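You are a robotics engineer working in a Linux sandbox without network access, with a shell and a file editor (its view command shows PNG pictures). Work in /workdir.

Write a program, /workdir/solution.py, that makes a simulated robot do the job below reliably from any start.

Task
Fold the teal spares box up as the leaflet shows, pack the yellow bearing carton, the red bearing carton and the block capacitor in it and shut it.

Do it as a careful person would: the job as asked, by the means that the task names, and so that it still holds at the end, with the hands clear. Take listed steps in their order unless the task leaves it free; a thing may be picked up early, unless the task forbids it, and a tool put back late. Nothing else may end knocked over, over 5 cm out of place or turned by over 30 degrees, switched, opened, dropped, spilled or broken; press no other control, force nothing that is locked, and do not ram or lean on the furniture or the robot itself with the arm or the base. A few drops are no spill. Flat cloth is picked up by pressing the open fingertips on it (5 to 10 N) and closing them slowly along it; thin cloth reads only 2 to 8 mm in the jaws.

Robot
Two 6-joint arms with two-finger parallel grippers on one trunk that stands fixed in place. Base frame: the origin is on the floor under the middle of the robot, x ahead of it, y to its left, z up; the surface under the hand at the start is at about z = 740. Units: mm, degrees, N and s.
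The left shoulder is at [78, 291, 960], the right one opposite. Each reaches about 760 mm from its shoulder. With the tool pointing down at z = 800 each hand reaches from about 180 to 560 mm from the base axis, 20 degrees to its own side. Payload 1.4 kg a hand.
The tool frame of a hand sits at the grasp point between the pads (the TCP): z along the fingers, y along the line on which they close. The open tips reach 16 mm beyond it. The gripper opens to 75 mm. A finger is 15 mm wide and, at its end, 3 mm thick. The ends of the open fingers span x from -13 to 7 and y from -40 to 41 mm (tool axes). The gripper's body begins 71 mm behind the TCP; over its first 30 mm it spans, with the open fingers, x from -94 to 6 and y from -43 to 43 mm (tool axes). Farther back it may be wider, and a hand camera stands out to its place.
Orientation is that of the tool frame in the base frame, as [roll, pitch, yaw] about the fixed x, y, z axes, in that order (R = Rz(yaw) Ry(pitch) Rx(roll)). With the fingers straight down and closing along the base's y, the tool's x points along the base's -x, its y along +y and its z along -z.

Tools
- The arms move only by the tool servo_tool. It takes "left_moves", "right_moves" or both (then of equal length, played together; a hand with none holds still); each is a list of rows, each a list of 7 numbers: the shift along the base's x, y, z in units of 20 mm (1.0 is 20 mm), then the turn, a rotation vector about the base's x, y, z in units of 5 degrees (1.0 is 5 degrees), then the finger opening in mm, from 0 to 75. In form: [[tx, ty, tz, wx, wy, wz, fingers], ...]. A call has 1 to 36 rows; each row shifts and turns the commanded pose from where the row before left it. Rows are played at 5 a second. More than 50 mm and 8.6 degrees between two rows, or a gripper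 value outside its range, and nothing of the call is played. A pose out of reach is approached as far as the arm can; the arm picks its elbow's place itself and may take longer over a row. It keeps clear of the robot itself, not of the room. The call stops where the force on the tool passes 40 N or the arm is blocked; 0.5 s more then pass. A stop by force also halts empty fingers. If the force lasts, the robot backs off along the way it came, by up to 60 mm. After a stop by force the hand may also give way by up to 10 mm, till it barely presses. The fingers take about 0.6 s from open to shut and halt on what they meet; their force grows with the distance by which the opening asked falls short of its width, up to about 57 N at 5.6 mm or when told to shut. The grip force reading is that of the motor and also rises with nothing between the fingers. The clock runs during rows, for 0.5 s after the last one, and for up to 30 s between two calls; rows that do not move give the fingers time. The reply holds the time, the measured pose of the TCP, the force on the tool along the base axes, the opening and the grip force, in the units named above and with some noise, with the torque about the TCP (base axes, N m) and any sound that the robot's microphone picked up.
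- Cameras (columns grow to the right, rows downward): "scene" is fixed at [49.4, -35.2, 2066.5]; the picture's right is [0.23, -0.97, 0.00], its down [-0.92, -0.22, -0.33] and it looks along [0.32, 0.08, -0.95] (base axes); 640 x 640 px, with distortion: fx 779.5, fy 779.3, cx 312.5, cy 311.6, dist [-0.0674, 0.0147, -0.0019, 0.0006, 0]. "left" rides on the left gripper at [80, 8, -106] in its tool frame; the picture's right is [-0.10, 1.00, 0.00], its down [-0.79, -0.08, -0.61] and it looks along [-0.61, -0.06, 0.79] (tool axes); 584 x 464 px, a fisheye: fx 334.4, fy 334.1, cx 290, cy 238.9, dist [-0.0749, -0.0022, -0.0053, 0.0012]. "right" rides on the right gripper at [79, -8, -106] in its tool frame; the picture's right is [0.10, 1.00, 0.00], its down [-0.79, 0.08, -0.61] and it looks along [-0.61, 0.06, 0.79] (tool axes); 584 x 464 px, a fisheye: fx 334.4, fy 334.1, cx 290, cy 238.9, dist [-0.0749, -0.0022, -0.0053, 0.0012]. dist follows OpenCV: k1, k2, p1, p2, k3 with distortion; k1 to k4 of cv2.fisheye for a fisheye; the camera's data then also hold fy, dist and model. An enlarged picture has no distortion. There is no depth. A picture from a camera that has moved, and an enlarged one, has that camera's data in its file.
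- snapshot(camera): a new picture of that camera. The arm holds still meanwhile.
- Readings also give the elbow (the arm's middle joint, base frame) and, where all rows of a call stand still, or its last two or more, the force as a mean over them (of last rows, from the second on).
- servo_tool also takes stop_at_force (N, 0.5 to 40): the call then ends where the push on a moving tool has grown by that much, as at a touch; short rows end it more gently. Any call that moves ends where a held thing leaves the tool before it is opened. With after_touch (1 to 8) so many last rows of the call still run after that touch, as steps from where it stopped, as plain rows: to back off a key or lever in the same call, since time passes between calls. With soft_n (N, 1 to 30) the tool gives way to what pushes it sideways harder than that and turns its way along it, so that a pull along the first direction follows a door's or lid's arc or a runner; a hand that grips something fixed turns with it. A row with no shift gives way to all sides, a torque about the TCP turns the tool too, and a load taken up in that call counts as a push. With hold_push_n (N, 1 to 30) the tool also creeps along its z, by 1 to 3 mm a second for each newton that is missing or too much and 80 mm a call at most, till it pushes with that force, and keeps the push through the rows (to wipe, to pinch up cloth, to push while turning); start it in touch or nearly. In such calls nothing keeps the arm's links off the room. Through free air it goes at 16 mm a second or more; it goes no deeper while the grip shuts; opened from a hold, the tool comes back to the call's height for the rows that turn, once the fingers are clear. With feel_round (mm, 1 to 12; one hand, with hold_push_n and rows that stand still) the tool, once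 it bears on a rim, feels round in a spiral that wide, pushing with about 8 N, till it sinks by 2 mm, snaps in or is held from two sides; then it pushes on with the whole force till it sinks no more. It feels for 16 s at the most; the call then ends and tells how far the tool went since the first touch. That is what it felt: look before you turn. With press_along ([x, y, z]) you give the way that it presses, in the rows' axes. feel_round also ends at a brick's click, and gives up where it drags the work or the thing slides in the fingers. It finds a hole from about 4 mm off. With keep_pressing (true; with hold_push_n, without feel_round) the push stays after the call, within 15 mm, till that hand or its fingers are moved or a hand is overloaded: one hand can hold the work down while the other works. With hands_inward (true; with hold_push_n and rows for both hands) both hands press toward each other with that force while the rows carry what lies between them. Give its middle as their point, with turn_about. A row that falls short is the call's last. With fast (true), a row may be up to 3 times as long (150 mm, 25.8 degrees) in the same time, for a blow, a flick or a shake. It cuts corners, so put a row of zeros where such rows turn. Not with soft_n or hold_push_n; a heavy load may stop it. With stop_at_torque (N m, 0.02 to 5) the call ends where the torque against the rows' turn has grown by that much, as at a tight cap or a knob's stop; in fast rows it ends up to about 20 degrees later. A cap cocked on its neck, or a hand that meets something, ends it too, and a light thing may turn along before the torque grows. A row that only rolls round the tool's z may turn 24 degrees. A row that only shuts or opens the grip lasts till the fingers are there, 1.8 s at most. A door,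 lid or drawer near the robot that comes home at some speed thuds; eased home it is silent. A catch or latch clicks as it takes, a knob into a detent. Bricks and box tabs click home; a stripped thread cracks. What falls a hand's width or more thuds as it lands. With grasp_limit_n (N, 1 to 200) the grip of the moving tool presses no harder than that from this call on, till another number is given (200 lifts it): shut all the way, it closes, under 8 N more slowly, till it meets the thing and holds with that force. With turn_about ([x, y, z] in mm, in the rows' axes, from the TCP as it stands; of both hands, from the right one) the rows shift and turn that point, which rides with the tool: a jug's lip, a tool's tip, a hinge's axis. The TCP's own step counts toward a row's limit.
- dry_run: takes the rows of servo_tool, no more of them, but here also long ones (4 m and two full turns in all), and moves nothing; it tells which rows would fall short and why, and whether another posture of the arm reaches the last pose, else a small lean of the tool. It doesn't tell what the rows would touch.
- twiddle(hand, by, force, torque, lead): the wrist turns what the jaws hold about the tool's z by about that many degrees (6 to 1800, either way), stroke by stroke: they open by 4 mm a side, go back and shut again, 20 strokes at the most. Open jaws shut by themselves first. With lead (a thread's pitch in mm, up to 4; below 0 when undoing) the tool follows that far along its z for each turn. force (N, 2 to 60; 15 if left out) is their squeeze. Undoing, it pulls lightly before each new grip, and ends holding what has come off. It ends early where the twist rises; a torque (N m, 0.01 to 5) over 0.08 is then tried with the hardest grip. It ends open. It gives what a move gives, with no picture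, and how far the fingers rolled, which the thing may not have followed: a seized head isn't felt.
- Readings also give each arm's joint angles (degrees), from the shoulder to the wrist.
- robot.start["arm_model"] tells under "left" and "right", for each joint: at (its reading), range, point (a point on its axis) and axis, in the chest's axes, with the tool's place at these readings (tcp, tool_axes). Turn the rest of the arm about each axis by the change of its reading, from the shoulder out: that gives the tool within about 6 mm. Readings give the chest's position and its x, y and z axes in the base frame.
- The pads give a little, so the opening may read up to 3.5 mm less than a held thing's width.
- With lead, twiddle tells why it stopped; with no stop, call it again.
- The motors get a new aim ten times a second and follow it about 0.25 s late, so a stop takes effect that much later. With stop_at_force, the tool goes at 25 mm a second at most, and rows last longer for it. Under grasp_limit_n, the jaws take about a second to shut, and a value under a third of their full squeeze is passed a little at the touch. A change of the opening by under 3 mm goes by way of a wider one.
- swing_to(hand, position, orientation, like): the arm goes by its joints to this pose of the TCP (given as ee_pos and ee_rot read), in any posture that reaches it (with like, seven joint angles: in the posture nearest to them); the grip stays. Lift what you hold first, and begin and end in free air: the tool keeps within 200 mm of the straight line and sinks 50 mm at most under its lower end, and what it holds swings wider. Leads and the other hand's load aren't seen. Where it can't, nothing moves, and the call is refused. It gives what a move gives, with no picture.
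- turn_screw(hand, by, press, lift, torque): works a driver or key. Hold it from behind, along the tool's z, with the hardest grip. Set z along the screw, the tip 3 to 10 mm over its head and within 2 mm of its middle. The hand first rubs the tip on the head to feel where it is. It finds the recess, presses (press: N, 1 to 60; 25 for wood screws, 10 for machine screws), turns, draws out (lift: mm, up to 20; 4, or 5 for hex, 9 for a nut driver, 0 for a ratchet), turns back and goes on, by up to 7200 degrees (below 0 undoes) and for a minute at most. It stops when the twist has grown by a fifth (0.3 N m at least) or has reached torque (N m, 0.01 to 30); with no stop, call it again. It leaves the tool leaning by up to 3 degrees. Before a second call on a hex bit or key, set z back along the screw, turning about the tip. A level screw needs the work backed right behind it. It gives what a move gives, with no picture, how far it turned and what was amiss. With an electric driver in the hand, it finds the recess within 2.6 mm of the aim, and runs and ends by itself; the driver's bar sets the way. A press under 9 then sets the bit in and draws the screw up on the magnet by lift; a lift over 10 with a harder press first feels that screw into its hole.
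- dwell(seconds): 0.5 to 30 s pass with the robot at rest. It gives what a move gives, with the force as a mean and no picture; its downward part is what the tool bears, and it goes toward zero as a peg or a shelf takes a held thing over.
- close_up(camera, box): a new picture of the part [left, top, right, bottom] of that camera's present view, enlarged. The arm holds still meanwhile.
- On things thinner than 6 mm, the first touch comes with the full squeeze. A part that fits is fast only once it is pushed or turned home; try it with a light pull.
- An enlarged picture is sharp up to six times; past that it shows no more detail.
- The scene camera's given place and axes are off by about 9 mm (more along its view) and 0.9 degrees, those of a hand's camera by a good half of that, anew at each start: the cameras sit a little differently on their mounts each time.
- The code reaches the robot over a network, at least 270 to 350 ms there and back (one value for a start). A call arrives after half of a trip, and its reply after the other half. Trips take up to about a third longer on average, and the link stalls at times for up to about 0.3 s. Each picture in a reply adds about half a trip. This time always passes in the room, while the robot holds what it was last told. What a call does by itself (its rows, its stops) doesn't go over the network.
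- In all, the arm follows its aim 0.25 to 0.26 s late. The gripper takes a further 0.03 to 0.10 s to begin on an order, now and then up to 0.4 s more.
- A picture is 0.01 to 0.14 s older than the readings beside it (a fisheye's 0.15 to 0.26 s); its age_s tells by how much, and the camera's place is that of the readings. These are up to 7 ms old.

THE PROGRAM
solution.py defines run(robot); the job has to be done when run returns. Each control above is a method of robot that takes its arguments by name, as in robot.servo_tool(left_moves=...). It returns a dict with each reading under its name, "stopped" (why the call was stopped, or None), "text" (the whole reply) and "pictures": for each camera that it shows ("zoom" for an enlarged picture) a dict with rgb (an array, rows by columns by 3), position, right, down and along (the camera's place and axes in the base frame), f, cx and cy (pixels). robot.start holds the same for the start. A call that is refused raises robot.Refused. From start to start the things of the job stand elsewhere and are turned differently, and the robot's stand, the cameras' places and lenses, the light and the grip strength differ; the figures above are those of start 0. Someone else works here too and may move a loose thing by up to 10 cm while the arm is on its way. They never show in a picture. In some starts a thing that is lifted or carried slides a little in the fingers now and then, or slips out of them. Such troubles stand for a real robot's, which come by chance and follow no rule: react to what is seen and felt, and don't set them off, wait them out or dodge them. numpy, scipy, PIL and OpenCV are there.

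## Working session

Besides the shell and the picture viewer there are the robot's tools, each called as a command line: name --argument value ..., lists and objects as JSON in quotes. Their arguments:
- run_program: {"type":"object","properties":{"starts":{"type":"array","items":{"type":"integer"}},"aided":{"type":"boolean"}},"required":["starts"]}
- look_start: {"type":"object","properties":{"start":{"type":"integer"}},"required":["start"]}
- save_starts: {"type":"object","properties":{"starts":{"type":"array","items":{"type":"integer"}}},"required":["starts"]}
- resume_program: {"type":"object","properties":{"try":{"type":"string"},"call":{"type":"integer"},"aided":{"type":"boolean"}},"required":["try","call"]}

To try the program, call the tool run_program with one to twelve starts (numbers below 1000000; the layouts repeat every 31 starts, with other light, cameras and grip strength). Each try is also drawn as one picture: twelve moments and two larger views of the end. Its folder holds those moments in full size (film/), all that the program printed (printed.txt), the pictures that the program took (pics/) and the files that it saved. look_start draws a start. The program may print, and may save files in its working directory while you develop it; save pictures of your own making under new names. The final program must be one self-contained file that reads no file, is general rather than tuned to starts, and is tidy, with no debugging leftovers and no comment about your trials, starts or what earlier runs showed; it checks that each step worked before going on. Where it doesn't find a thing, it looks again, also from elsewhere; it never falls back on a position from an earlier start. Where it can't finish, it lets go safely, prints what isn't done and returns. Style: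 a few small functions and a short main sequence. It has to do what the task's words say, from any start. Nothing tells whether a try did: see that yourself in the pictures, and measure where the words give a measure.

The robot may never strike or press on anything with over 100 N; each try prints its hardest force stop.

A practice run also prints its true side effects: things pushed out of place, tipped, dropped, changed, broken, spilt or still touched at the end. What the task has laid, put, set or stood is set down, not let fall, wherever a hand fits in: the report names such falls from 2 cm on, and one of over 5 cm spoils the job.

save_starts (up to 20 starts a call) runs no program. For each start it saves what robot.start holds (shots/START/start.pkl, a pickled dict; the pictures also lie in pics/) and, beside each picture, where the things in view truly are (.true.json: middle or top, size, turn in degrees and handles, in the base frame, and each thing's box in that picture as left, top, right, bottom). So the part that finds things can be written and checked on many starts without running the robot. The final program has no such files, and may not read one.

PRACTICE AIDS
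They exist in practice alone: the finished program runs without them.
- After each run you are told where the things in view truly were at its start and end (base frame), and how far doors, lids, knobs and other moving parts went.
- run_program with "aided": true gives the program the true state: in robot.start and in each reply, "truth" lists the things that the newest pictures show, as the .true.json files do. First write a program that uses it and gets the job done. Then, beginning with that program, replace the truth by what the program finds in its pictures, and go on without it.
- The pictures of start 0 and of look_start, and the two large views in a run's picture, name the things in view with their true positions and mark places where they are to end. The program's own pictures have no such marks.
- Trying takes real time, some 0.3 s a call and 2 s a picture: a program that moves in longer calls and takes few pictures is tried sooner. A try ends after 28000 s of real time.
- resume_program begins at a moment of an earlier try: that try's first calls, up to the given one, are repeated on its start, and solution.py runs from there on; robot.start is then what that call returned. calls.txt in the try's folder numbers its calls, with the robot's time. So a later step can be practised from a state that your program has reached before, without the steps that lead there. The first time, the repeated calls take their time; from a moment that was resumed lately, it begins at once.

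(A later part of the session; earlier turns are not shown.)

View /workdir/tmp/a.png

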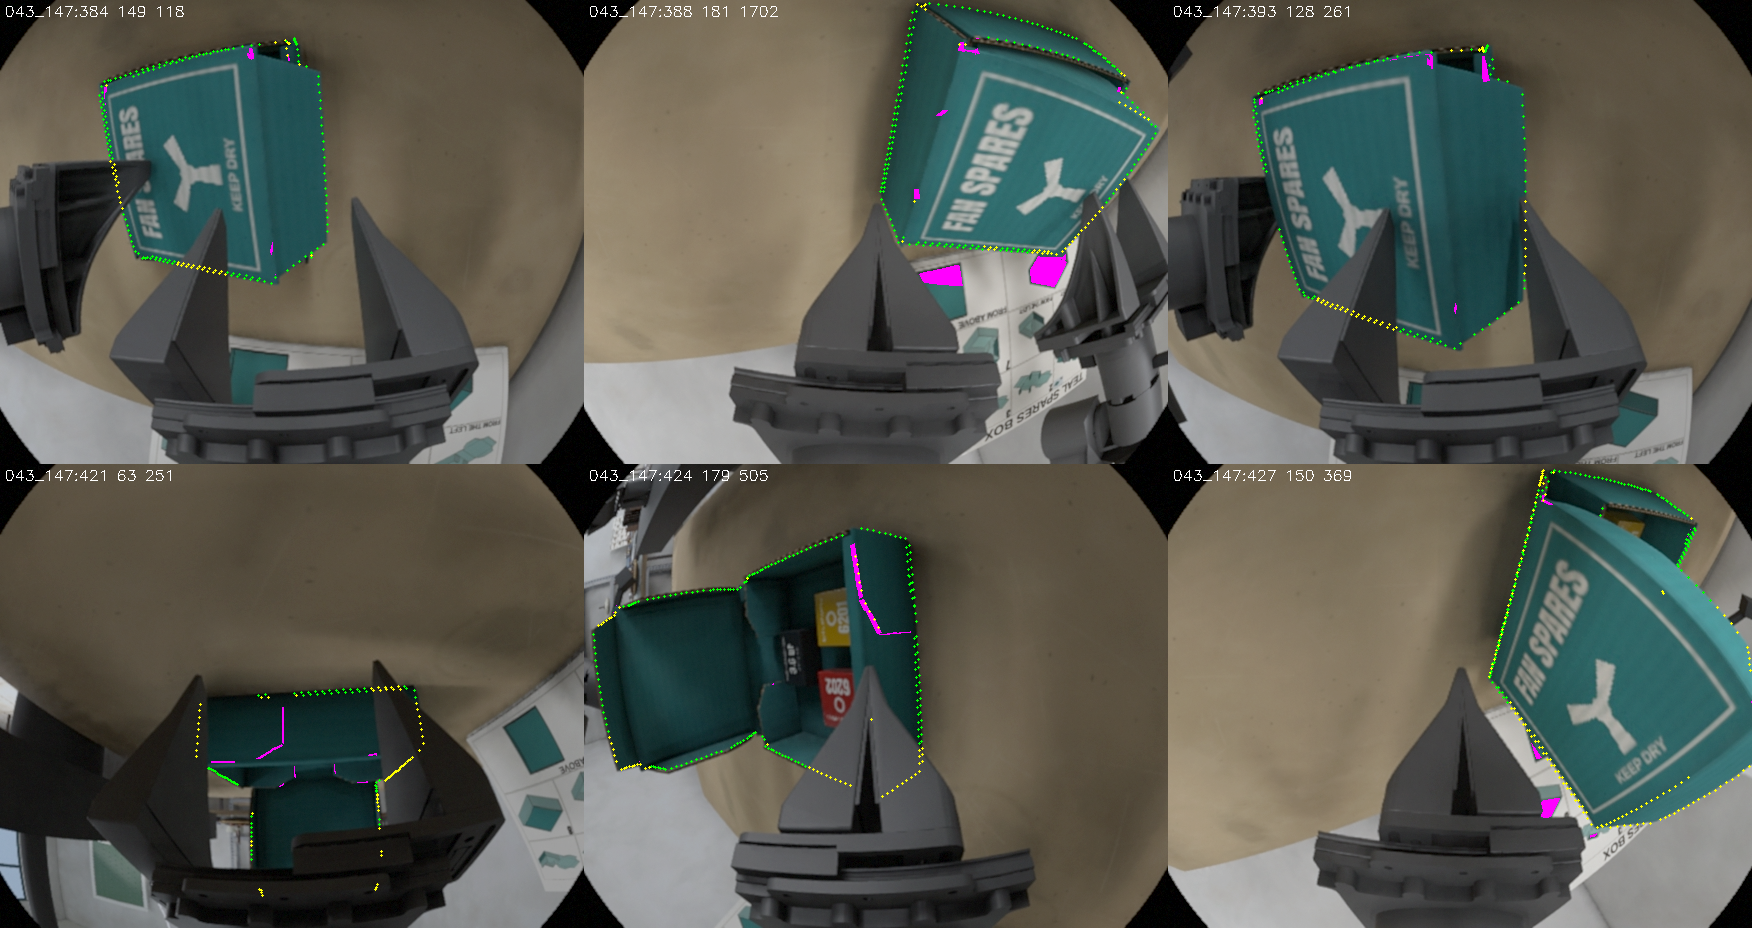

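```bash
cd /workdir && wc -l src/*.py && cat src/a_base.py
```

```text
  286 src/a_base.py
  347 src/b_box.py
  396 src/c_cell.py
  381 src/d_fold.py
  238 src/e_items.py
  138 src/f_main.py
 1786 total
"""Fold the teal spares box, pack two cartons and a capacitor in it and shut it.

Lengths are in mm, angles in degrees, forces in N. A pose is a 4 x 4 matrix; that of a
hand has its origin between the ends of the fingers. The box frame lies on the table
under the middle of the floor panel, with x toward the lid.
"""
from collections import namedtuple
from contextlib import contextmanager, suppress
from itertools import product

import cv2
import numpy as np
from scipy.ndimage import map_coordinates
from scipy.optimize import least_squares
from scipy.spatial.transform import Rotation

TABLE = 740.0
CARD = 2.7
OPEN = 75.0
UP = np.array([0.0, 0.0, 1.0])
HANDS = ("left", "right")


class Trouble(Exception):
    """A step did not work."""


# ---------------------------------------------------------------- poses

def heading(angle):
    return np.array([np.cos(np.radians(angle)), np.sin(np.radians(angle)), 0.0])


def wrap(angle):
    return (angle + 180.0) % 360.0 - 180.0


def shift(vector):
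    pose = np.eye(4)
    pose[:3, 3] = vector
    return pose


def turn(vector, about=(0.0, 0.0, 0.0)):
    """The pose that turns by a rotation vector about a point."""
    pose = np.eye(4)
    pose[:3, :3] = cv2.Rodrigues(np.radians(np.asarray(vector, float)))[0]
    pose[:3, 3] = about - pose[:3, :3] @ about
    return pose


def turn_between(first, second):
    return Rotation.from_matrix(second[:3, :3] @ first[:3, :3].T).as_rotvec(degrees=True)


def blend(first, second, share):
    pose = turn(share * turn_between(first, second)) @ first
    pose[:3, 3] = first[:3, 3] + share * (second[:3, 3] - first[:3, 3])
    return pose


def carry(pose, points):
    return np.asarray(points, float) @ pose[:3, :3].T + pose[:3, 3]


def on_table(place):
    """The pose of a frame that lies on the table at (x, y, heading)."""
    return shift([place[0], place[1], TABLE]) @ turn(UP * place[2])


def aim(point, camera, pitch=0.0, lean=0.0, toward=0.0):
    """A hand that points down at a point, with its camera on the side of a heading.

    Its top is tipped to the camera's side by pitch, then to the heading toward by lean.
    """
    upright = turn(UP * camera) @ np.diag([1.0, -1.0, -1.0, 1.0])
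    return shift(point) @ turn(heading(toward + 90) * lean) @ turn(heading(camera + 90) * pitch) @ upright


# ---------------------------------------------------------------- arms

SHOULDERS = {"left": np.array([60.0, 300.0, 960.0]), "right": np.array([60.0, -300.0, 960.0])}
JOINT_AXES = np.eye(3)[[2, 1, 1, 1, 0, 2]]
LINKS = np.array([[20, 0, 0], [0, 0, 264], [0, 0, 252.2], [0, 0, 74], [0, 0, 0], [43.8, 0, 182.5]])
JOINT_RANGE = np.array([[-110, 110], [-85, 115], [20, 155], [-73, 100], [-85, 85], [-117, 117]])
STIFFNESS = np.radians([80e3, 80e3, 80e3, 12e3, 12e3, 12e3])  # N mm per degree
FRICTION = np.array([0.12, 0.35, 0.28, 0.34, 0.24, 0.18])  # how far a moving joint trails its command
FLEX = 0.065  # the share of a joint's give that its reading misses
TCP = shift([0, 0, -16])
# Balls (link, x, y, z, radius) that cover the forearm, the wrist, the hand and its camera.
BALLS = np.array([[3, 0, 0, -180, 34], [3, 0, 0, -110, 30], [3, 0, 0, -40, 36], [3, 10, 0, 14, 46], [4, 0, 0, -9, 32],
                  [4, -68, 0, -3, 35], [6, -44, 0, -170, 31], [6, -44, 0, -125, 31], [6, -13, 0, -57, 20], [6, 0, 0, -10, 11],
                  [6, -89, 60, -87, 8], [6, -89, -60, -87, 8], [6, -80, 0, -95, 18], [6, -10, 42, -95, 10],
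                  [6, -10, -42, -95, 10], [6, 38, 0, -135, 8], [6, 87, 0, -133, 15]])

# A way point of a hand: its pose, its opening, and the force and torque (N mm) that it exerts.
Way = namedtuple("Way", "pose width push", defaults=[np.zeros(6)])


def chain(hand, joints):
    """The poses of the shoulder and of the six links, the last being the hand; joints may be an array of postures."""
    poses = [np.broadcast_to(shift(SHOULDERS[hand]), (*joints.shape[:-1], 4, 4))]
    for axis, link, angles in zip(JOINT_AXES, LINKS, np.moveaxis(np.radians(joints), -1, 0)):
        skew = np.pad(np.cross(np.eye(3), axis), (0, 1))
        turned = np.eye(4) + np.multiply.outer(np.sin(angles), skew) + np.multiply.outer(1 - np.cos(angles), skew @ skew)
        poses.append(poses[-1] @ turned @ shift(link))
    return np.stack(poses, -3)


def solve(hand, pose, bent=0):
    """The joint angles for a pose of the hand, or an array of poses; the elbow stays bent by so much."""
    axes = pose[..., :3, :3]
    wrist = pose[..., :3, 3] - axes @ LINKS[5] - SHOULDERS[hand]
    swing = np.arctan2(wrist[..., 1], wrist[..., 0])
    outward = np.stack([np.cos(swing), np.sin(swing), 0 * swing], -1)
    fingers = axes[..., 2]
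    pitch = np.arctan2(-(fingers * outward).sum(-1), -fingers[..., 2])
    tilt = -np.arcsin((fingers * np.cross(UP, outward)).sum(-1))
    unrolled = UP * np.sin(pitch)[..., None] - outward * np.cos(pitch)[..., None]
    roll = np.arctan2(-(unrolled * axes[..., 1]).sum(-1), (unrolled * axes[..., 0]).sum(-1))
    upper, fore, link = LINKS[1:4, 2]
    out = np.hypot(wrist[..., 0], wrist[..., 1]) - LINKS[0, 0] + link * np.sin(pitch)
    high = wrist[..., 2] + link * np.cos(pitch)
    elbow = np.arccos(np.clip((out ** 2 + high ** 2 - upper ** 2 - fore ** 2) / (2 * upper * fore), -1, heading(bent)[0]))
    lift = np.arctan2(out, high) - np.arctan2(fore * np.sin(elbow), upper + fore * np.cos(elbow))
    return np.degrees(np.stack([swing, lift, elbow, np.pi + pitch - lift - elbow, tilt, roll], -1))


def joint_margins(hand, poses):
    """By how many degrees the tightest joint stays within its range at each pose."""
    joints = solve(hand, np.asarray(poses))
    return np.minimum(joints - JOINT_RANGE[:, 0], JOINT_RANGE[:, 1] - joints).min(-1)


def balls(hand, joints):
    poses = np.take(chain(hand, joints), BALLS[:, 0], -3)
    return np.einsum("...kij,kj->...ki", poses[..., :3, :3], BALLS[:, 1:4]) + poses[..., :3, 3]


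def clearance(left, right):
    """How far the arms are apart in each pair of postures."""
    apart = np.linalg.norm(balls("left", left)[..., None, :] - balls("right", right)[..., None, :, :], axis=-1)
    return (apart - BALLS[:, 4:] - BALLS[:, 4]).min((-2, -1))


def give(hand, joints, push):
    """By how much the soft joints give way when the hand pushes."""
    poses = chain(hand, joints)
    axes = np.einsum("...kij,kj->...ki", poses[..., :6, :3, :3], JOINT_AXES)
    levers = np.cross(axes, poses[..., 6:, :3, 3] - poses[..., :6, :3, 3])
    return np.einsum("...kj,...j->...k", np.concatenate([levers, axes], -1), push) / STIFFNESS


class Arm:
    """One soft arm: what it reads, what it was told and how both differ from the truth."""

    def __init__(self, name, start):
        self.name = name
        self.offsets = np.zeros(6)
        self.slack = np.zeros(6)
        self.read(start)
        self.lens = np.linalg.inv(self.read_pose) @ camera_pose(start["pictures"][name])
        self.mount = np.eye(4)
        self.restart()

    def read(self, reply):
        angles = Rotation.from_euler("xyz", reply[self.name + "_ee_rot"], degrees=True)
        tcp = shift(reply[self.name + "_ee_pos"]) @ turn(angles.as_rotvec(degrees=True))
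        self.read_pose = tcp @ np.linalg.inv(TCP)
        self.joints = solve(self.name, self.read_pose)
        self.width = np.clip(reply[self.name + "_width"], 0, OPEN)

    def restart(self):
        """After a stop the robot commands about the pose that it measured."""
        self.command = self.read_pose @ TCP
        self.wanted, self.flex = self.joints, 0.0
        self.way = Way(self.pose, self.width)
        self.adrift = True

    @property
    def pose(self):
        return chain(self.name, self.joints + self.offsets - self.flex)[6]

    def rows(self, way):
        """The rows that take the hand to a way point and make it push with its force."""
        joints = solve(self.name, way.pose, 17)
        wanted = joints - self.offsets
        self.slack = np.clip(self.slack + (wanted - self.wanted) / 0.3, -1, 1)
        deflection = give(self.name, joints, way.push)
        deep = chain(self.name, joints + deflection)[6] @ TCP
        excess = max(np.linalg.norm((deep - way.pose @ TCP)[:3, 3]) / 108, np.linalg.norm(turn_between(way.pose, deep)) / 18, 1)
        command = chain(self.name, wanted + FRICTION * self.slack + deflection / excess)[6] @ TCP
        step = np.r_[(command - self.command)[:3, 3] / 20, turn_between(self.command, command) / 5]
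        count = int(max(np.linalg.norm(step[:3]) / 2.45, np.linalg.norm(step[3:]) / 1.7)) + 1
        self.command, self.wanted, self.way, self.flex = command, wanted, way, FLEX * deflection / excess
        return [[*map(float, step / count), float(way.width)]] * count


def steps_between(first, second, step):
    """How many rows it takes between two way points, at step mm a row and with a gentle change of force."""
    return int(max(np.linalg.norm((second.pose - first.pose)[:3, 3]) / step,
                   np.linalg.norm(turn_between(first.pose, second.pose)) / 7,
                   np.linalg.norm((second.push - first.push)[:3]) / 5) - 1e-6) + 1


def between(first, second, count):
    return [Way(blend(first.pose, second.pose, share), second.width, first.push + share * (second.push - first.push))
            for share in np.arange(1, count + 1) / count]


def line(first, second, step):
    return between(first, second, steps_between(first, second, step))


# ---------------------------------------------------------------- cameras

def camera_pose(picture):
    pose = shift(picture["position"])
    axes = np.stack([picture["right"], picture["down"], picture["along"]], 1)
    pose[:3, :3] = Rotation.from_matrix(axes).as_matrix()
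    return pose


def project(picture, eye, points):
    """The pixels of points, for a camera at the pose eye."""
    x, y, z = np.moveaxis((points - eye[:3, 3]) @ eye[:3, :3], -1, 0)
    if picture.get("model") == "fisheye":
        radius = np.hypot(x, y) + 1e-9
        angle = np.minimum(np.arctan2(radius, z), 1.3)
        gain = angle * np.polyval([*picture["dist"][::-1], 1], angle ** 2) / radius
    else:
        k1, k2 = picture.get("dist", (0, 0))[:2]
        gain = np.polyval([k2, k1, 1], (x ** 2 + y ** 2) / z ** 2) / z
    return np.stack([picture["cx"] + picture["f"] * gain * x,
                     picture["cy"] + picture.get("fy", picture["f"]) * gain * y], -1)


def sample(image, pixels):
    return map_coordinates(image, [pixels[..., 1], pixels[..., 0]], order=1, cval=0.0)


def tealness(rgb):
    """Well above 0 on the card, below 0 on the table and on cut edges, near 0 on the grey robot."""
    rgb = rgb.astype("f4")
    return (rgb[..., 1] + rgb[..., 2] - 2 * rgb[..., 0]) / (rgb.sum(-1) + 30)


FINGER_ENDS = np.array([[5.3, -38.9, -0.3], [5.3, 38.9, -0.3]])


def find_finger_end(picture, near):
    """The pixel of the tip of a grey finger that is seen against the card, or None."""
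    size, scale = 180, picture["f"] / 668
    to_picture = np.array([[scale, 0, near[0] - scale * size / 2], [0, scale, near[1] - scale * size / 2]])
    patch = cv2.warpAffine(cv2.GaussianBlur(picture["rgb"].astype("f4"), (0, 0), 0.7), to_picture, (size, size),
                           flags=cv2.INTER_CUBIC | cv2.WARP_INVERSE_MAP, borderMode=cv2.BORDER_REPLICATE)
    grey = (np.ptp(patch, axis=-1) < 0.2 * (patch.max(-1) + 15)).astype("u1")
    labels = cv2.connectedComponents(cv2.morphologyEx(grey, cv2.MORPH_OPEN, np.ones((3, 3), "u1")))[1]
    if not labels[-1].any():
        return None
    finger = labels == np.bincount(labels[-1][labels[-1] > 0]).argmax()
    row = np.argmax(finger.any(1))
    column = int(np.nonzero(finger[row])[0].mean())
    if not (14 <= row <= size - 25 and 14 < column < size - 14) or finger[row + 12].sum() > 30:
        return None
    behind = np.median(patch[row - 12:row - 7, column - 6:column + 7], (0, 1))
    own = np.median(patch[row + 8:row + 14][finger[row + 8:row + 14]], 0)
    hue = behind - behind.mean()
    share = (patch[row - 8:row + 12, column - 12:column + 13] - own) @ hue / (hue @ (behind - own))
    tip = cv2.resize(share, None, fx=4, fy=4, interpolation=cv2.INTER_CUBIC) < 0.5
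    top = np.argmax(tip.sum(1) >= 24)
    if tip[top].sum() < 24:
        return None
    return to_picture @ [column - 12.375 + np.nonzero(tip[top:top + 24])[1].mean() / 4, row - 8.5 + top / 4, 1]


def fit_mount(picture, lens, ends):
    """How a hand's camera is off its given place, from the pixels at which it sees the ends of the open fingers."""
    def mount(error):
        return shift(error[:3]) @ turn(error[3:], lens[:3, 3])

    def misfit(error):
        pixels = project(picture, mount(error) @ lens, FINGER_ENDS) - ends
        return np.r_[pixels.ravel() * 1000 / picture["f"], error[:3] / 5, error[3:] / 0.4]

    return mount(least_squares(misfit, np.zeros(6)).x)
```

```bash
cd /workdir && cat src/b_box.py
```

```text
# ---------------------------------------------------------------- the box

# A panel hangs on its parent by a crease through the point hinge and lies toward the heading out.
Panel = namedtuple("Panel", "parent hinge out outline")


def both_halves(half):
    return half + [(x, -y) for x, y in half[::-1]]


def blank_panels():
    panels = {
        "floor": Panel(None, (0, 0), 0, both_halves([(71.5, 76.5), (-71.5, 76.5)])),
        "front wall": Panel("floor", (-71.5, 0), 180, both_halves([(-71.5, 77.8), (-119.6, 77.8)])),
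        "wall top": Panel("front wall", (-119.6, 0), 180, both_halves([(-119.6, 73.6), (-126.5, 73.6)])),
        "inner wall": Panel("wall top", (-126.5, 0), 180, both_halves(
            [(-126.5, 73.5), (-173, 70.7), (-173, 61), (-175.7, 59), (-175.7, 25), (-173, 23)])),
        "back wall": Panel("floor", (71.5, 0), 0, both_halves([(119.7, 77.8), (71.5, 77.8)])),
        "lid": Panel("back wall", (119.7, 0), 0, both_halves([(252.7, 72), (119.7, 72)])),
        "flap": Panel("lid", (252.7, 0), 0, both_halves([(293, 55.5), (252.7, 66.5)]))}
    for side, sign in (("left", 1), ("right", -1)):
        for name, parent, hinge, out, outline in (
                ("side", "floor", (0, 76.5), 90, [(68.2, 76.5), (68.2, 124.5), (-68.2, 124.5), (-68.2, 76.5)]),
                ("front ear", side + " side", (-68.2, 100), 180,
                 [(-68.2, 122.7), (-108, 122.7), (-127.8, 112.3), (-127.8, 79.4), (-68.2, 79.4)]),
                ("back ear", side + " side", (68.2, 100), 0,
                 [(68.2, 79.4), (123.3, 79.4), (123.3, 112.3), (104.5, 122.7), (68.2, 122.7)]),
                ("wing", "lid", (200, 72), 90,
                 [(245, 72), (231, 111.7), (170, 111.7), (146, 98), (133, 87), (127.5, 79), (126, 72)])):
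            panels[f"{side} {name}"] = Panel(parent, (hinge[0], sign * hinge[1]), sign * out,
                                             [(x, sign * y) for x, y in outline[::sign]])
    return panels


PANELS = blank_panels()
NAMES = list(PANELS)
STRIP = ("front wall", "wall top", "inner wall")
MAP_CORNER = np.array([-200, -150])


def panel_map():
    """The number of the panel at each half millimetre of the flat blank."""
    numbers = np.full((600, 1040), -1, np.int32)
    for number, panel in enumerate(PANELS.values()):
        cv2.fillPoly(numbers, [np.rint((np.array(panel.outline) - MAP_CORNER) * 2).astype("i4")], number)
    return numbers


PANEL_MAP = panel_map()


def panel_at(points):
    cells = np.rint(np.clip((points[..., :2] - MAP_CORNER) * 2, 0, [1039, 599])).astype(int)
    return PANEL_MAP[cells[..., 1], cells[..., 0]]


def rim_points():
    """Points along the panels' edges: their panels, places and outward normals, and if the edge is a cut one."""
    rim = []
    for number, panel in enumerate(PANELS.values()):
        corners = np.c_[panel.outline, np.full(len(panel.outline), CARD / 2)]
        for first, second in zip(corners, np.roll(corners, -1, 0)):
            length = np.linalg.norm(second - first)
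            along = (second - first) / length
            rim += [(number, first + along * far, np.cross(along, UP)) for far in np.arange(4, length - 3, 5)]
    numbers, points, normals = map(np.array, zip(*rim))
    return numbers, points, normals, panel_at(points + 0.8 * normals) < 0


RIM_PANELS, RIM_POINTS, RIM_NORMALS, RIM_CUT = rim_points()
OUTLINES = [np.linspace(corners, np.roll(corners, -1, 0), 10, endpoint=False, axis=1).reshape(-1, 3)
            for corners in (np.pad(panel.outline, ((0, 0), (0, 1))) for panel in PANELS.values())]


def panel_poses(shape):
    """The poses that take each panel from the flat blank to its place. A shape is x, y, heading and the creases' angles."""
    poses = {None: on_table(shape[:3])}
    for (name, panel), angle in zip(PANELS.items(), [0, *shape[3:]]):
        poses[name] = poses[panel.parent] @ turn(heading(panel.out - 90) * angle, (*panel.hinge, CARD / 2))
    return np.array([poses[name] for name in NAMES])


def first_hit(poses, origin, points):
    """Where the lines from origin through points first meet the card, as a share of the way to the points."""
    nearest = np.full(points.shape[:-1], np.inf)
    for number, back in enumerate(np.linalg.inv(poses)):
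        start = carry(back, origin)
        rays = carry(back, points) - start
        share = (CARD * (start[2] > CARD / 2) - start[2]) / (rays[..., 2] + 1e-9)
        meets = (share > 0) & (panel_at(start + share[..., None] * rays) == number)
        nearest = np.where(meets, np.minimum(nearest, share), nearest)
    return nearest


def rim_in_space(poses, origin, lift=CARD / 2):
    """The rim points, lifted on to those faces of the card that look toward origin, with the edges' and the faces' normals."""
    poses = poses[RIM_PANELS]
    points = np.einsum("kij,kj->ki", poses[:, :3, :3], RIM_POINTS) + poses[:, :3, 3]
    faces = poses[:, :3, 2]
    points += faces * np.sign(((origin - points) * faces).sum(1))[:, None] * lift
    return points, np.einsum("kij,kj->ki", poses[:, :3, :3], RIM_NORMALS), faces


class View:
    """A picture, made ready for finding the card's edges in it."""

    def __init__(self, picture):
        self.picture = picture
        rgb = picture["rgb"].astype("f4")
        self.teal = tealness(rgb)
        self.level = rgb[..., 1] + rgb[..., 2] - 2 * rgb[..., 0]
        self.lit = (cv2.erode(cv2.dilate(rgb.max(-1), np.ones((5, 5))), np.ones((17, 17))) > 6).astype("f4")
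        self.card = (self.teal > 0.2) & (self.lit > 0)
        self.table = np.median(rgb[(self.teal < -0.08) & (self.lit > 0)], 0)
        gaudy = ((rgb.min(-1) < 0.45 * rgb[..., 0]) & (self.teal < 0)).astype("u1")
        cartons = cv2.dilate(cv2.erode(gaudy, np.ones((5, 5))), np.ones((35, 35))) > 0
        self.bare = (self.teal < -0.1) & (rgb.sum(-1) > 0.4 * self.table.sum()) & ~cartons

    def rim(self, shape, eye):
        """The rim points that should show as an edge: their numbers, pixels and outward directions."""
        poses, origin = panel_poses(shape), eye[:3, 3]
        points, normals, faces = rim_in_space(poses, origin)
        pixels = project(self.picture, eye, points)
        along = project(self.picture, eye, points + np.cross(normals, faces)) - pixels
        across = along[:, ::-1] * [1, -1] / (np.linalg.norm(along, axis=1)[:, None] + 1e-9)
        across *= np.sign(((project(self.picture, eye, points + normals) - pixels) * across).sum(1))[:, None]
        sight = (origin - points) / np.linalg.norm(origin - points, axis=1)[:, None]
        beyond = normals - sight * (normals * sight).sum(1)[:, None]
        beyond /= np.linalg.norm(beyond, axis=1)[:, None]
        free = np.isinf(first_hit(poses, origin, points + 2.5 * beyond))
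        striped = RIM_CUT & ((normals * sight).sum(1) > 0.55) & (points[:, 2] > TABLE + 10)
        shown = (free | striped) & (first_hit(poses, origin, points) > 0.98) & (sample(self.lit, pixels) > 0.9)
        return np.nonzero(shown)[0], pixels[shown], across[shown]

    def edges(self, pixels, across, reach):
        """How far out from each pixel the teal ends, and whether such an end was found."""
        steps = np.arange(-reach - 6, reach + 6.1, 0.5)
        lines = pixels[:, None] + steps[:, None] * across[:, None]
        aside = across[:, None, ::-1] * [2, -2]
        teal, level = (sum(sample(image, lines + k * aside) for k in (-1, 0, 1)) / 3 for image in (self.teal, self.level))
        ends = (teal[:, 6:-18] > 0.18) & (np.minimum(teal[:, 17:-7], teal[:, 22:-2]) < -0.04)
        drop = np.where(ends, level[:, 8:-16] - level[:, 16:-8], 0) / (1 + np.abs(steps[12:-12]) / reach)
        best = drop.argmax(1) + 12
        near = np.take_along_axis(level, best[:, None] + np.arange(-6, 7), 1)
        inside, outside = near[:, :2].mean(1)[:, None], near[:, -2:].mean(1)[:, None]
        filled = np.clip((near - outside) / (inside - outside + 1e-6), 0, 1).sum(1)
        return steps[best] + (filled - 6.5) / 2, drop.max(1, initial=0) > 8

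    def drawing(self, shape, eye):
        """Where the picture should show the panels' teal faces, and where their brown cut edges."""
        poses, origin = panel_poses(shape), eye[:3, 3]
        drawn = np.zeros(self.teal.shape, "u1")
        for pose, outline in zip(poses, OUTLINES):
            for face in (0, CARD):
                cv2.fillPoly(drawn, [np.rint(project(self.picture, eye, carry(pose, outline + face * UP))).astype("i4")], 1)
        points, normals, faces = rim_in_space(poses, origin, 0)
        cut = RIM_CUT & (((origin - points) * normals).sum(1) > 0) & (first_hit(poses, origin, points + normals) > 0.98)
        strips = [points + along * np.cross(normals, faces) + up * faces for along, up in [(3, 1.4), (-3, 1.4), (-3, -1.4), (3, -1.4)]]
        for strip in project(self.picture, eye, np.stack(strips, 1)[cut]):
            cv2.fillConvexPoly(drawn, np.rint(strip).astype("i4"), 2)
        return (drawn == 1).astype("u1"), drawn == 2

    def compare(self, shape, eye):
        """The pixels that are teal as they should be, and those that plainly have the wrong colour."""
        faces, cuts = self.drawing(shape, eye)
        near = cv2.dilate(faces, np.ones((71, 71))) > cv2.dilate(faces, np.ones((5, 5)))
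        wrong = (self.card & near & ~cuts) | (self.bare & (cv2.erode(faces, np.ones((5, 5))) > 0))
        return self.card & (faces > 0), wrong | (cuts & (cv2.erode(self.card.astype("u1"), np.ones((7, 7))) > 0))


TABLE_COLOUR = np.array([1.19, 1.03, 0.78])
CELL = 4.0
GROUND = np.stack(np.meshgrid(np.arange(80, 900, CELL), np.arange(-560, 560, CELL), [TABLE], indexing="ij"), -1)[:, :, 0]


def colour_gains(picture):
    """The gains that take a camera's colour cast off, judged by the table: the brightest of what lies before the robot."""
    pixels = project(picture, camera_pose(picture), GROUND[50:125, 40:240].reshape(-1, 3))
    rgb = np.stack([sample(picture["rgb"][..., colour].astype("f4"), pixels) for colour in range(3)], 1)
    rgb = rgb[rgb.min(1) > 5]
    table = np.median(rgb[rgb.sum(1).argsort()][len(rgb) * 60 // 100:len(rgb) * 85 // 100], 0)
    return TABLE_COLOUR * table.mean() / table


def balanced(picture, gains):
    return {**picture, "rgb": np.clip(np.rint(picture["rgb"] * gains), 0, 255).astype("u1")}


def search_box(views, shape, turns):
    """The place (x, y, heading) at which the box best covers the teal in some (view, eye) pairs."""
    votes = 0
    for view, eye in views:
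        pixels = project(view.picture, eye, GROUND)
        teal = sample(view.teal, pixels) * sample(view.lit, pixels)
        votes = votes + 1.0 * (teal > 0.2) - 1.0 * (teal < -0.1)
    span = np.arange(-320, 321, CELL)
    patch = np.stack(np.meshgrid(span, span, [0], indexing="ij"), -1)[:, :, 0] + [shape[0], shape[1], TABLE]
    cover = np.isfinite(first_hit(panel_poses(shape), views[0][1][:3, 3], patch)).astype("f4")
    stamp = 2 * cover - cv2.dilate(cover, np.ones((11, 11)))
    middle = len(span) // 2
    votes = np.pad(np.clip(votes, -1, 1).astype("f4"), middle)
    best = []
    for angle in turns:
        turned = cv2.warpAffine(stamp, cv2.getRotationMatrix2D((middle, middle), float(angle), 1), stamp.shape)
        score, cell = cv2.minMaxLoc(cv2.matchTemplate(votes, turned, cv2.TM_CCORR))[1::2]
        best.append((score, *GROUND[cell[1], cell[0], :2], shape[2] + angle))
    return np.array(max(best)[1:])


def standing(shape):
    """The points of the rim that stand above the table."""
    rim = rim_in_space(panel_poses(shape), UP)[0]
    return rim[rim[:, 2] > TABLE + 14]


def gap(points, point):
    """How far, on the table's plane, a point is from the nearest of some points."""
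    return np.linalg.norm(points[:, :2] - point[:2], axis=1).min(initial=999)


def reset(state, cover, index, value, spread):
    state[index] = value
    cover[index, :] = cover[:, index] = 0
    cover[index, index] = np.square(spread)


def likely_angles(name):
    """The shapes that a panel, with those that are worked along with it, may be left in."""
    if name == "front wall":
        strips = [(0, 0, 0), (3, 3, 14), (15, 8, 20), (35, 10, 22), (25, 52, 62), (50, 30, 30), (52, 52, 62), (89, 85, 94)]
        return [dict(zip(STRIP, angles)) for angles in strips]
    lids = {"back wall": [(0, 0, 62), (14, 3, 62), *product((28, 46, 62), (4, 16), [62])],
            "lid": [(50, 50, 58), (64, 52, 58), (80, 58, 58), (86, 70, 62), (86, 78, 90), (87, 86, 35), (88, 93, 86)]}
    if name in lids:
        return [dict(zip(("back wall", "lid", "flap"), angles)) for angles in lids[name]]
    return [{name: angle} for angle in (0, 14, 32, 50, 68, 86, 102) if name in PANELS]


Fit = namedtuple("Fit", "cost surprise mismatch edges guess state cover")


class Tracker:
    """A Kalman filter for the arms' joint offsets and the box's shape, fed by the hand cameras."""

    def __init__(self, arms):
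        self.state = np.zeros(15 + len(NAMES) - 1)
        self.cover = np.diag(np.r_[[2.5] * 12, 30, 30, 5, [0.2] * (len(NAMES) - 1)] ** 2)
        self.shape = self.state[12:]
        self.guesses = []
        for number, arm in enumerate(arms.values()):
            arm.offsets = self.state[6 * number:6 * number + 6]

    @property
    def place(self):
        return self.shape[:3].copy()

    @property
    def frame(self):
        return on_table(self.shape)

    def angle(self, name):
        return self.shape[2 + NAMES.index(name)]

    def expect_place(self, place, spread=(30, 30, 10)):
        reset(self.state, self.cover, [12, 13, 14], place, spread)

    def expect_angle(self, name, angle, spread=8.0):
        reset(self.state, self.cover, 14 + NAMES.index(name), angle, spread)

    def eye(self, arm, view, state=None):
        """Where the camera truly was when it took a picture."""
        first = 6 * HANDS.index(arm.name)
        offsets = (self.state if state is None else state)[first:first + 6]
        joints = solve(arm.name, camera_pose(view.picture) @ np.linalg.inv(arm.lens))
        return chain(arm.name, joints + offsets)[6] @ arm.mount @ arm.lens

    def fit(self, arm, view, guess, search, moved):
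        """Explain a picture's edges from a guess of some angles, perhaps searching for the box and taking it as moved."""
        expected, cover = self.state.copy(), self.cover.copy()
        for name, angle in guess.items():
            reset(expected, cover, 14 + NAMES.index(name), angle, 8)
        state = expected.copy()
        if search:
            state[12:15] = search_box([(view, self.eye(arm, view))], state[12:], np.arange(-60, 61, 3))
        if moved:
            reset(expected, cover, [12, 13, 14], state[12:15], [30, 30, 10])
        first = 6 * HANDS.index(arm.name)
        drift = np.r_[np.zeros(12), 1.0, 1.0, 0.4, np.where(np.abs(state[15:]) > 3, 1.0, 0.1)]
        drift[first:first + 6] = 0.15
        prior = np.linalg.inv(cover + np.diag(drift ** 2))

        def pixels_at(state, numbers):
            eye = self.eye(arm, view, state)
            return project(view.picture, eye, rim_in_space(panel_poses(state[12:]), eye[:3, 3])[0][numbers])

        for reach in (30,) * search + (20, 10, 5, 3, 3):
            numbers, pixels, across = view.rim(state[12:], self.eye(arm, view, state))
            miss, found = view.edges(pixels, across, reach)
            slopes = np.zeros((len(numbers), len(state)))
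            for index in np.nonzero(drift > 0.1)[0]:
                nudged = state + 0.01 * (np.arange(len(state)) == index)
                slopes[:, index] = np.clip(((pixels_at(nudged, numbers) - pixels) * across).sum(1) / 0.01, -30, 30)
            noise, step = max(reach / 4, 1.0), np.zeros(len(state))
            for _ in range(6):
                weights = found * np.where(RIM_CUT[numbers], 1, 0.1) / (noise ** 2 + (miss - slopes @ step) ** 2)
                information = prior + slopes.T @ (weights[:, None] * slopes)
                step = np.linalg.solve(information, prior @ (expected - state) + slopes.T @ (weights * miss))
            state += step
        right, wrong = np.sum(view.compare(state[12:], self.eye(arm, view, state)), (1, 2))
        surprise = (state - expected) @ prior @ (state - expected) / 2 + 8 * moved
        return Fit(wrong / 40 + surprise + 8 * len(guess) ** 0.5, surprise, wrong / (right + 1), found.sum(), guess, state,
                   np.linalg.inv(information))

    def rivals(self, arm, view, state):
        """The guesses that would best mend what a state leaves unexplained in a picture."""
        eye = self.eye(arm, view, state)
        wrong, gains = view.compare(state[12:], eye)[1], []
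        for guess in self.guesses if wrong.sum() > 250 else []:
            shape = [*state[12:15], *(guess.get(name, angle) for name, angle in zip(NAMES[1:], state[15:]))]
            other = view.compare(shape, eye)[1]
            gains.append(((wrong > other).sum() - 0.3 * (other > wrong).sum(), guess))
        return [guess for gain, guess in sorted(gains, key=lambda pair: -pair[0])[:3] if gain > 120]

    def explain(self, arm, view, *how):
        """Fit a picture as expected, then with other angles for as long as that helps."""
        best = self.fit(arm, view, {}, *how)
        for _ in range(3):
            fits = [self.fit(arm, view, {**best.guess, **guess}, *how) for guess in self.rivals(arm, view, best.state)]
            if all(fit.cost > best.cost - 1 for fit in fits):
                break
            best = min(fits, key=lambda fit: fit.cost)
        return best

    def update(self, arm, view):
        """Take in a picture, going on from whichever explanation of it fits best."""
        fits = []
        for search, moved in ((False, False), (True, False), (True, True)):
            fits.append(self.explain(arm, view, search, moved))
            best = min(fits, key=lambda fit: fit.cost)
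            if best.edges > 60 and best.mismatch < 0.03 and best.surprise < 16:
                break
        self.best, self.last = best, (int(best.edges), round(100 * float(best.mismatch), 1), [round(fit.cost) for fit in fits] + list(best.guess.values()))  #dbg
        if best.edges < 30 or best.mismatch > 0.25:
            raise Trouble("the box does not show as expected")
        self.state[:], self.cover = best.state, best.cover
```

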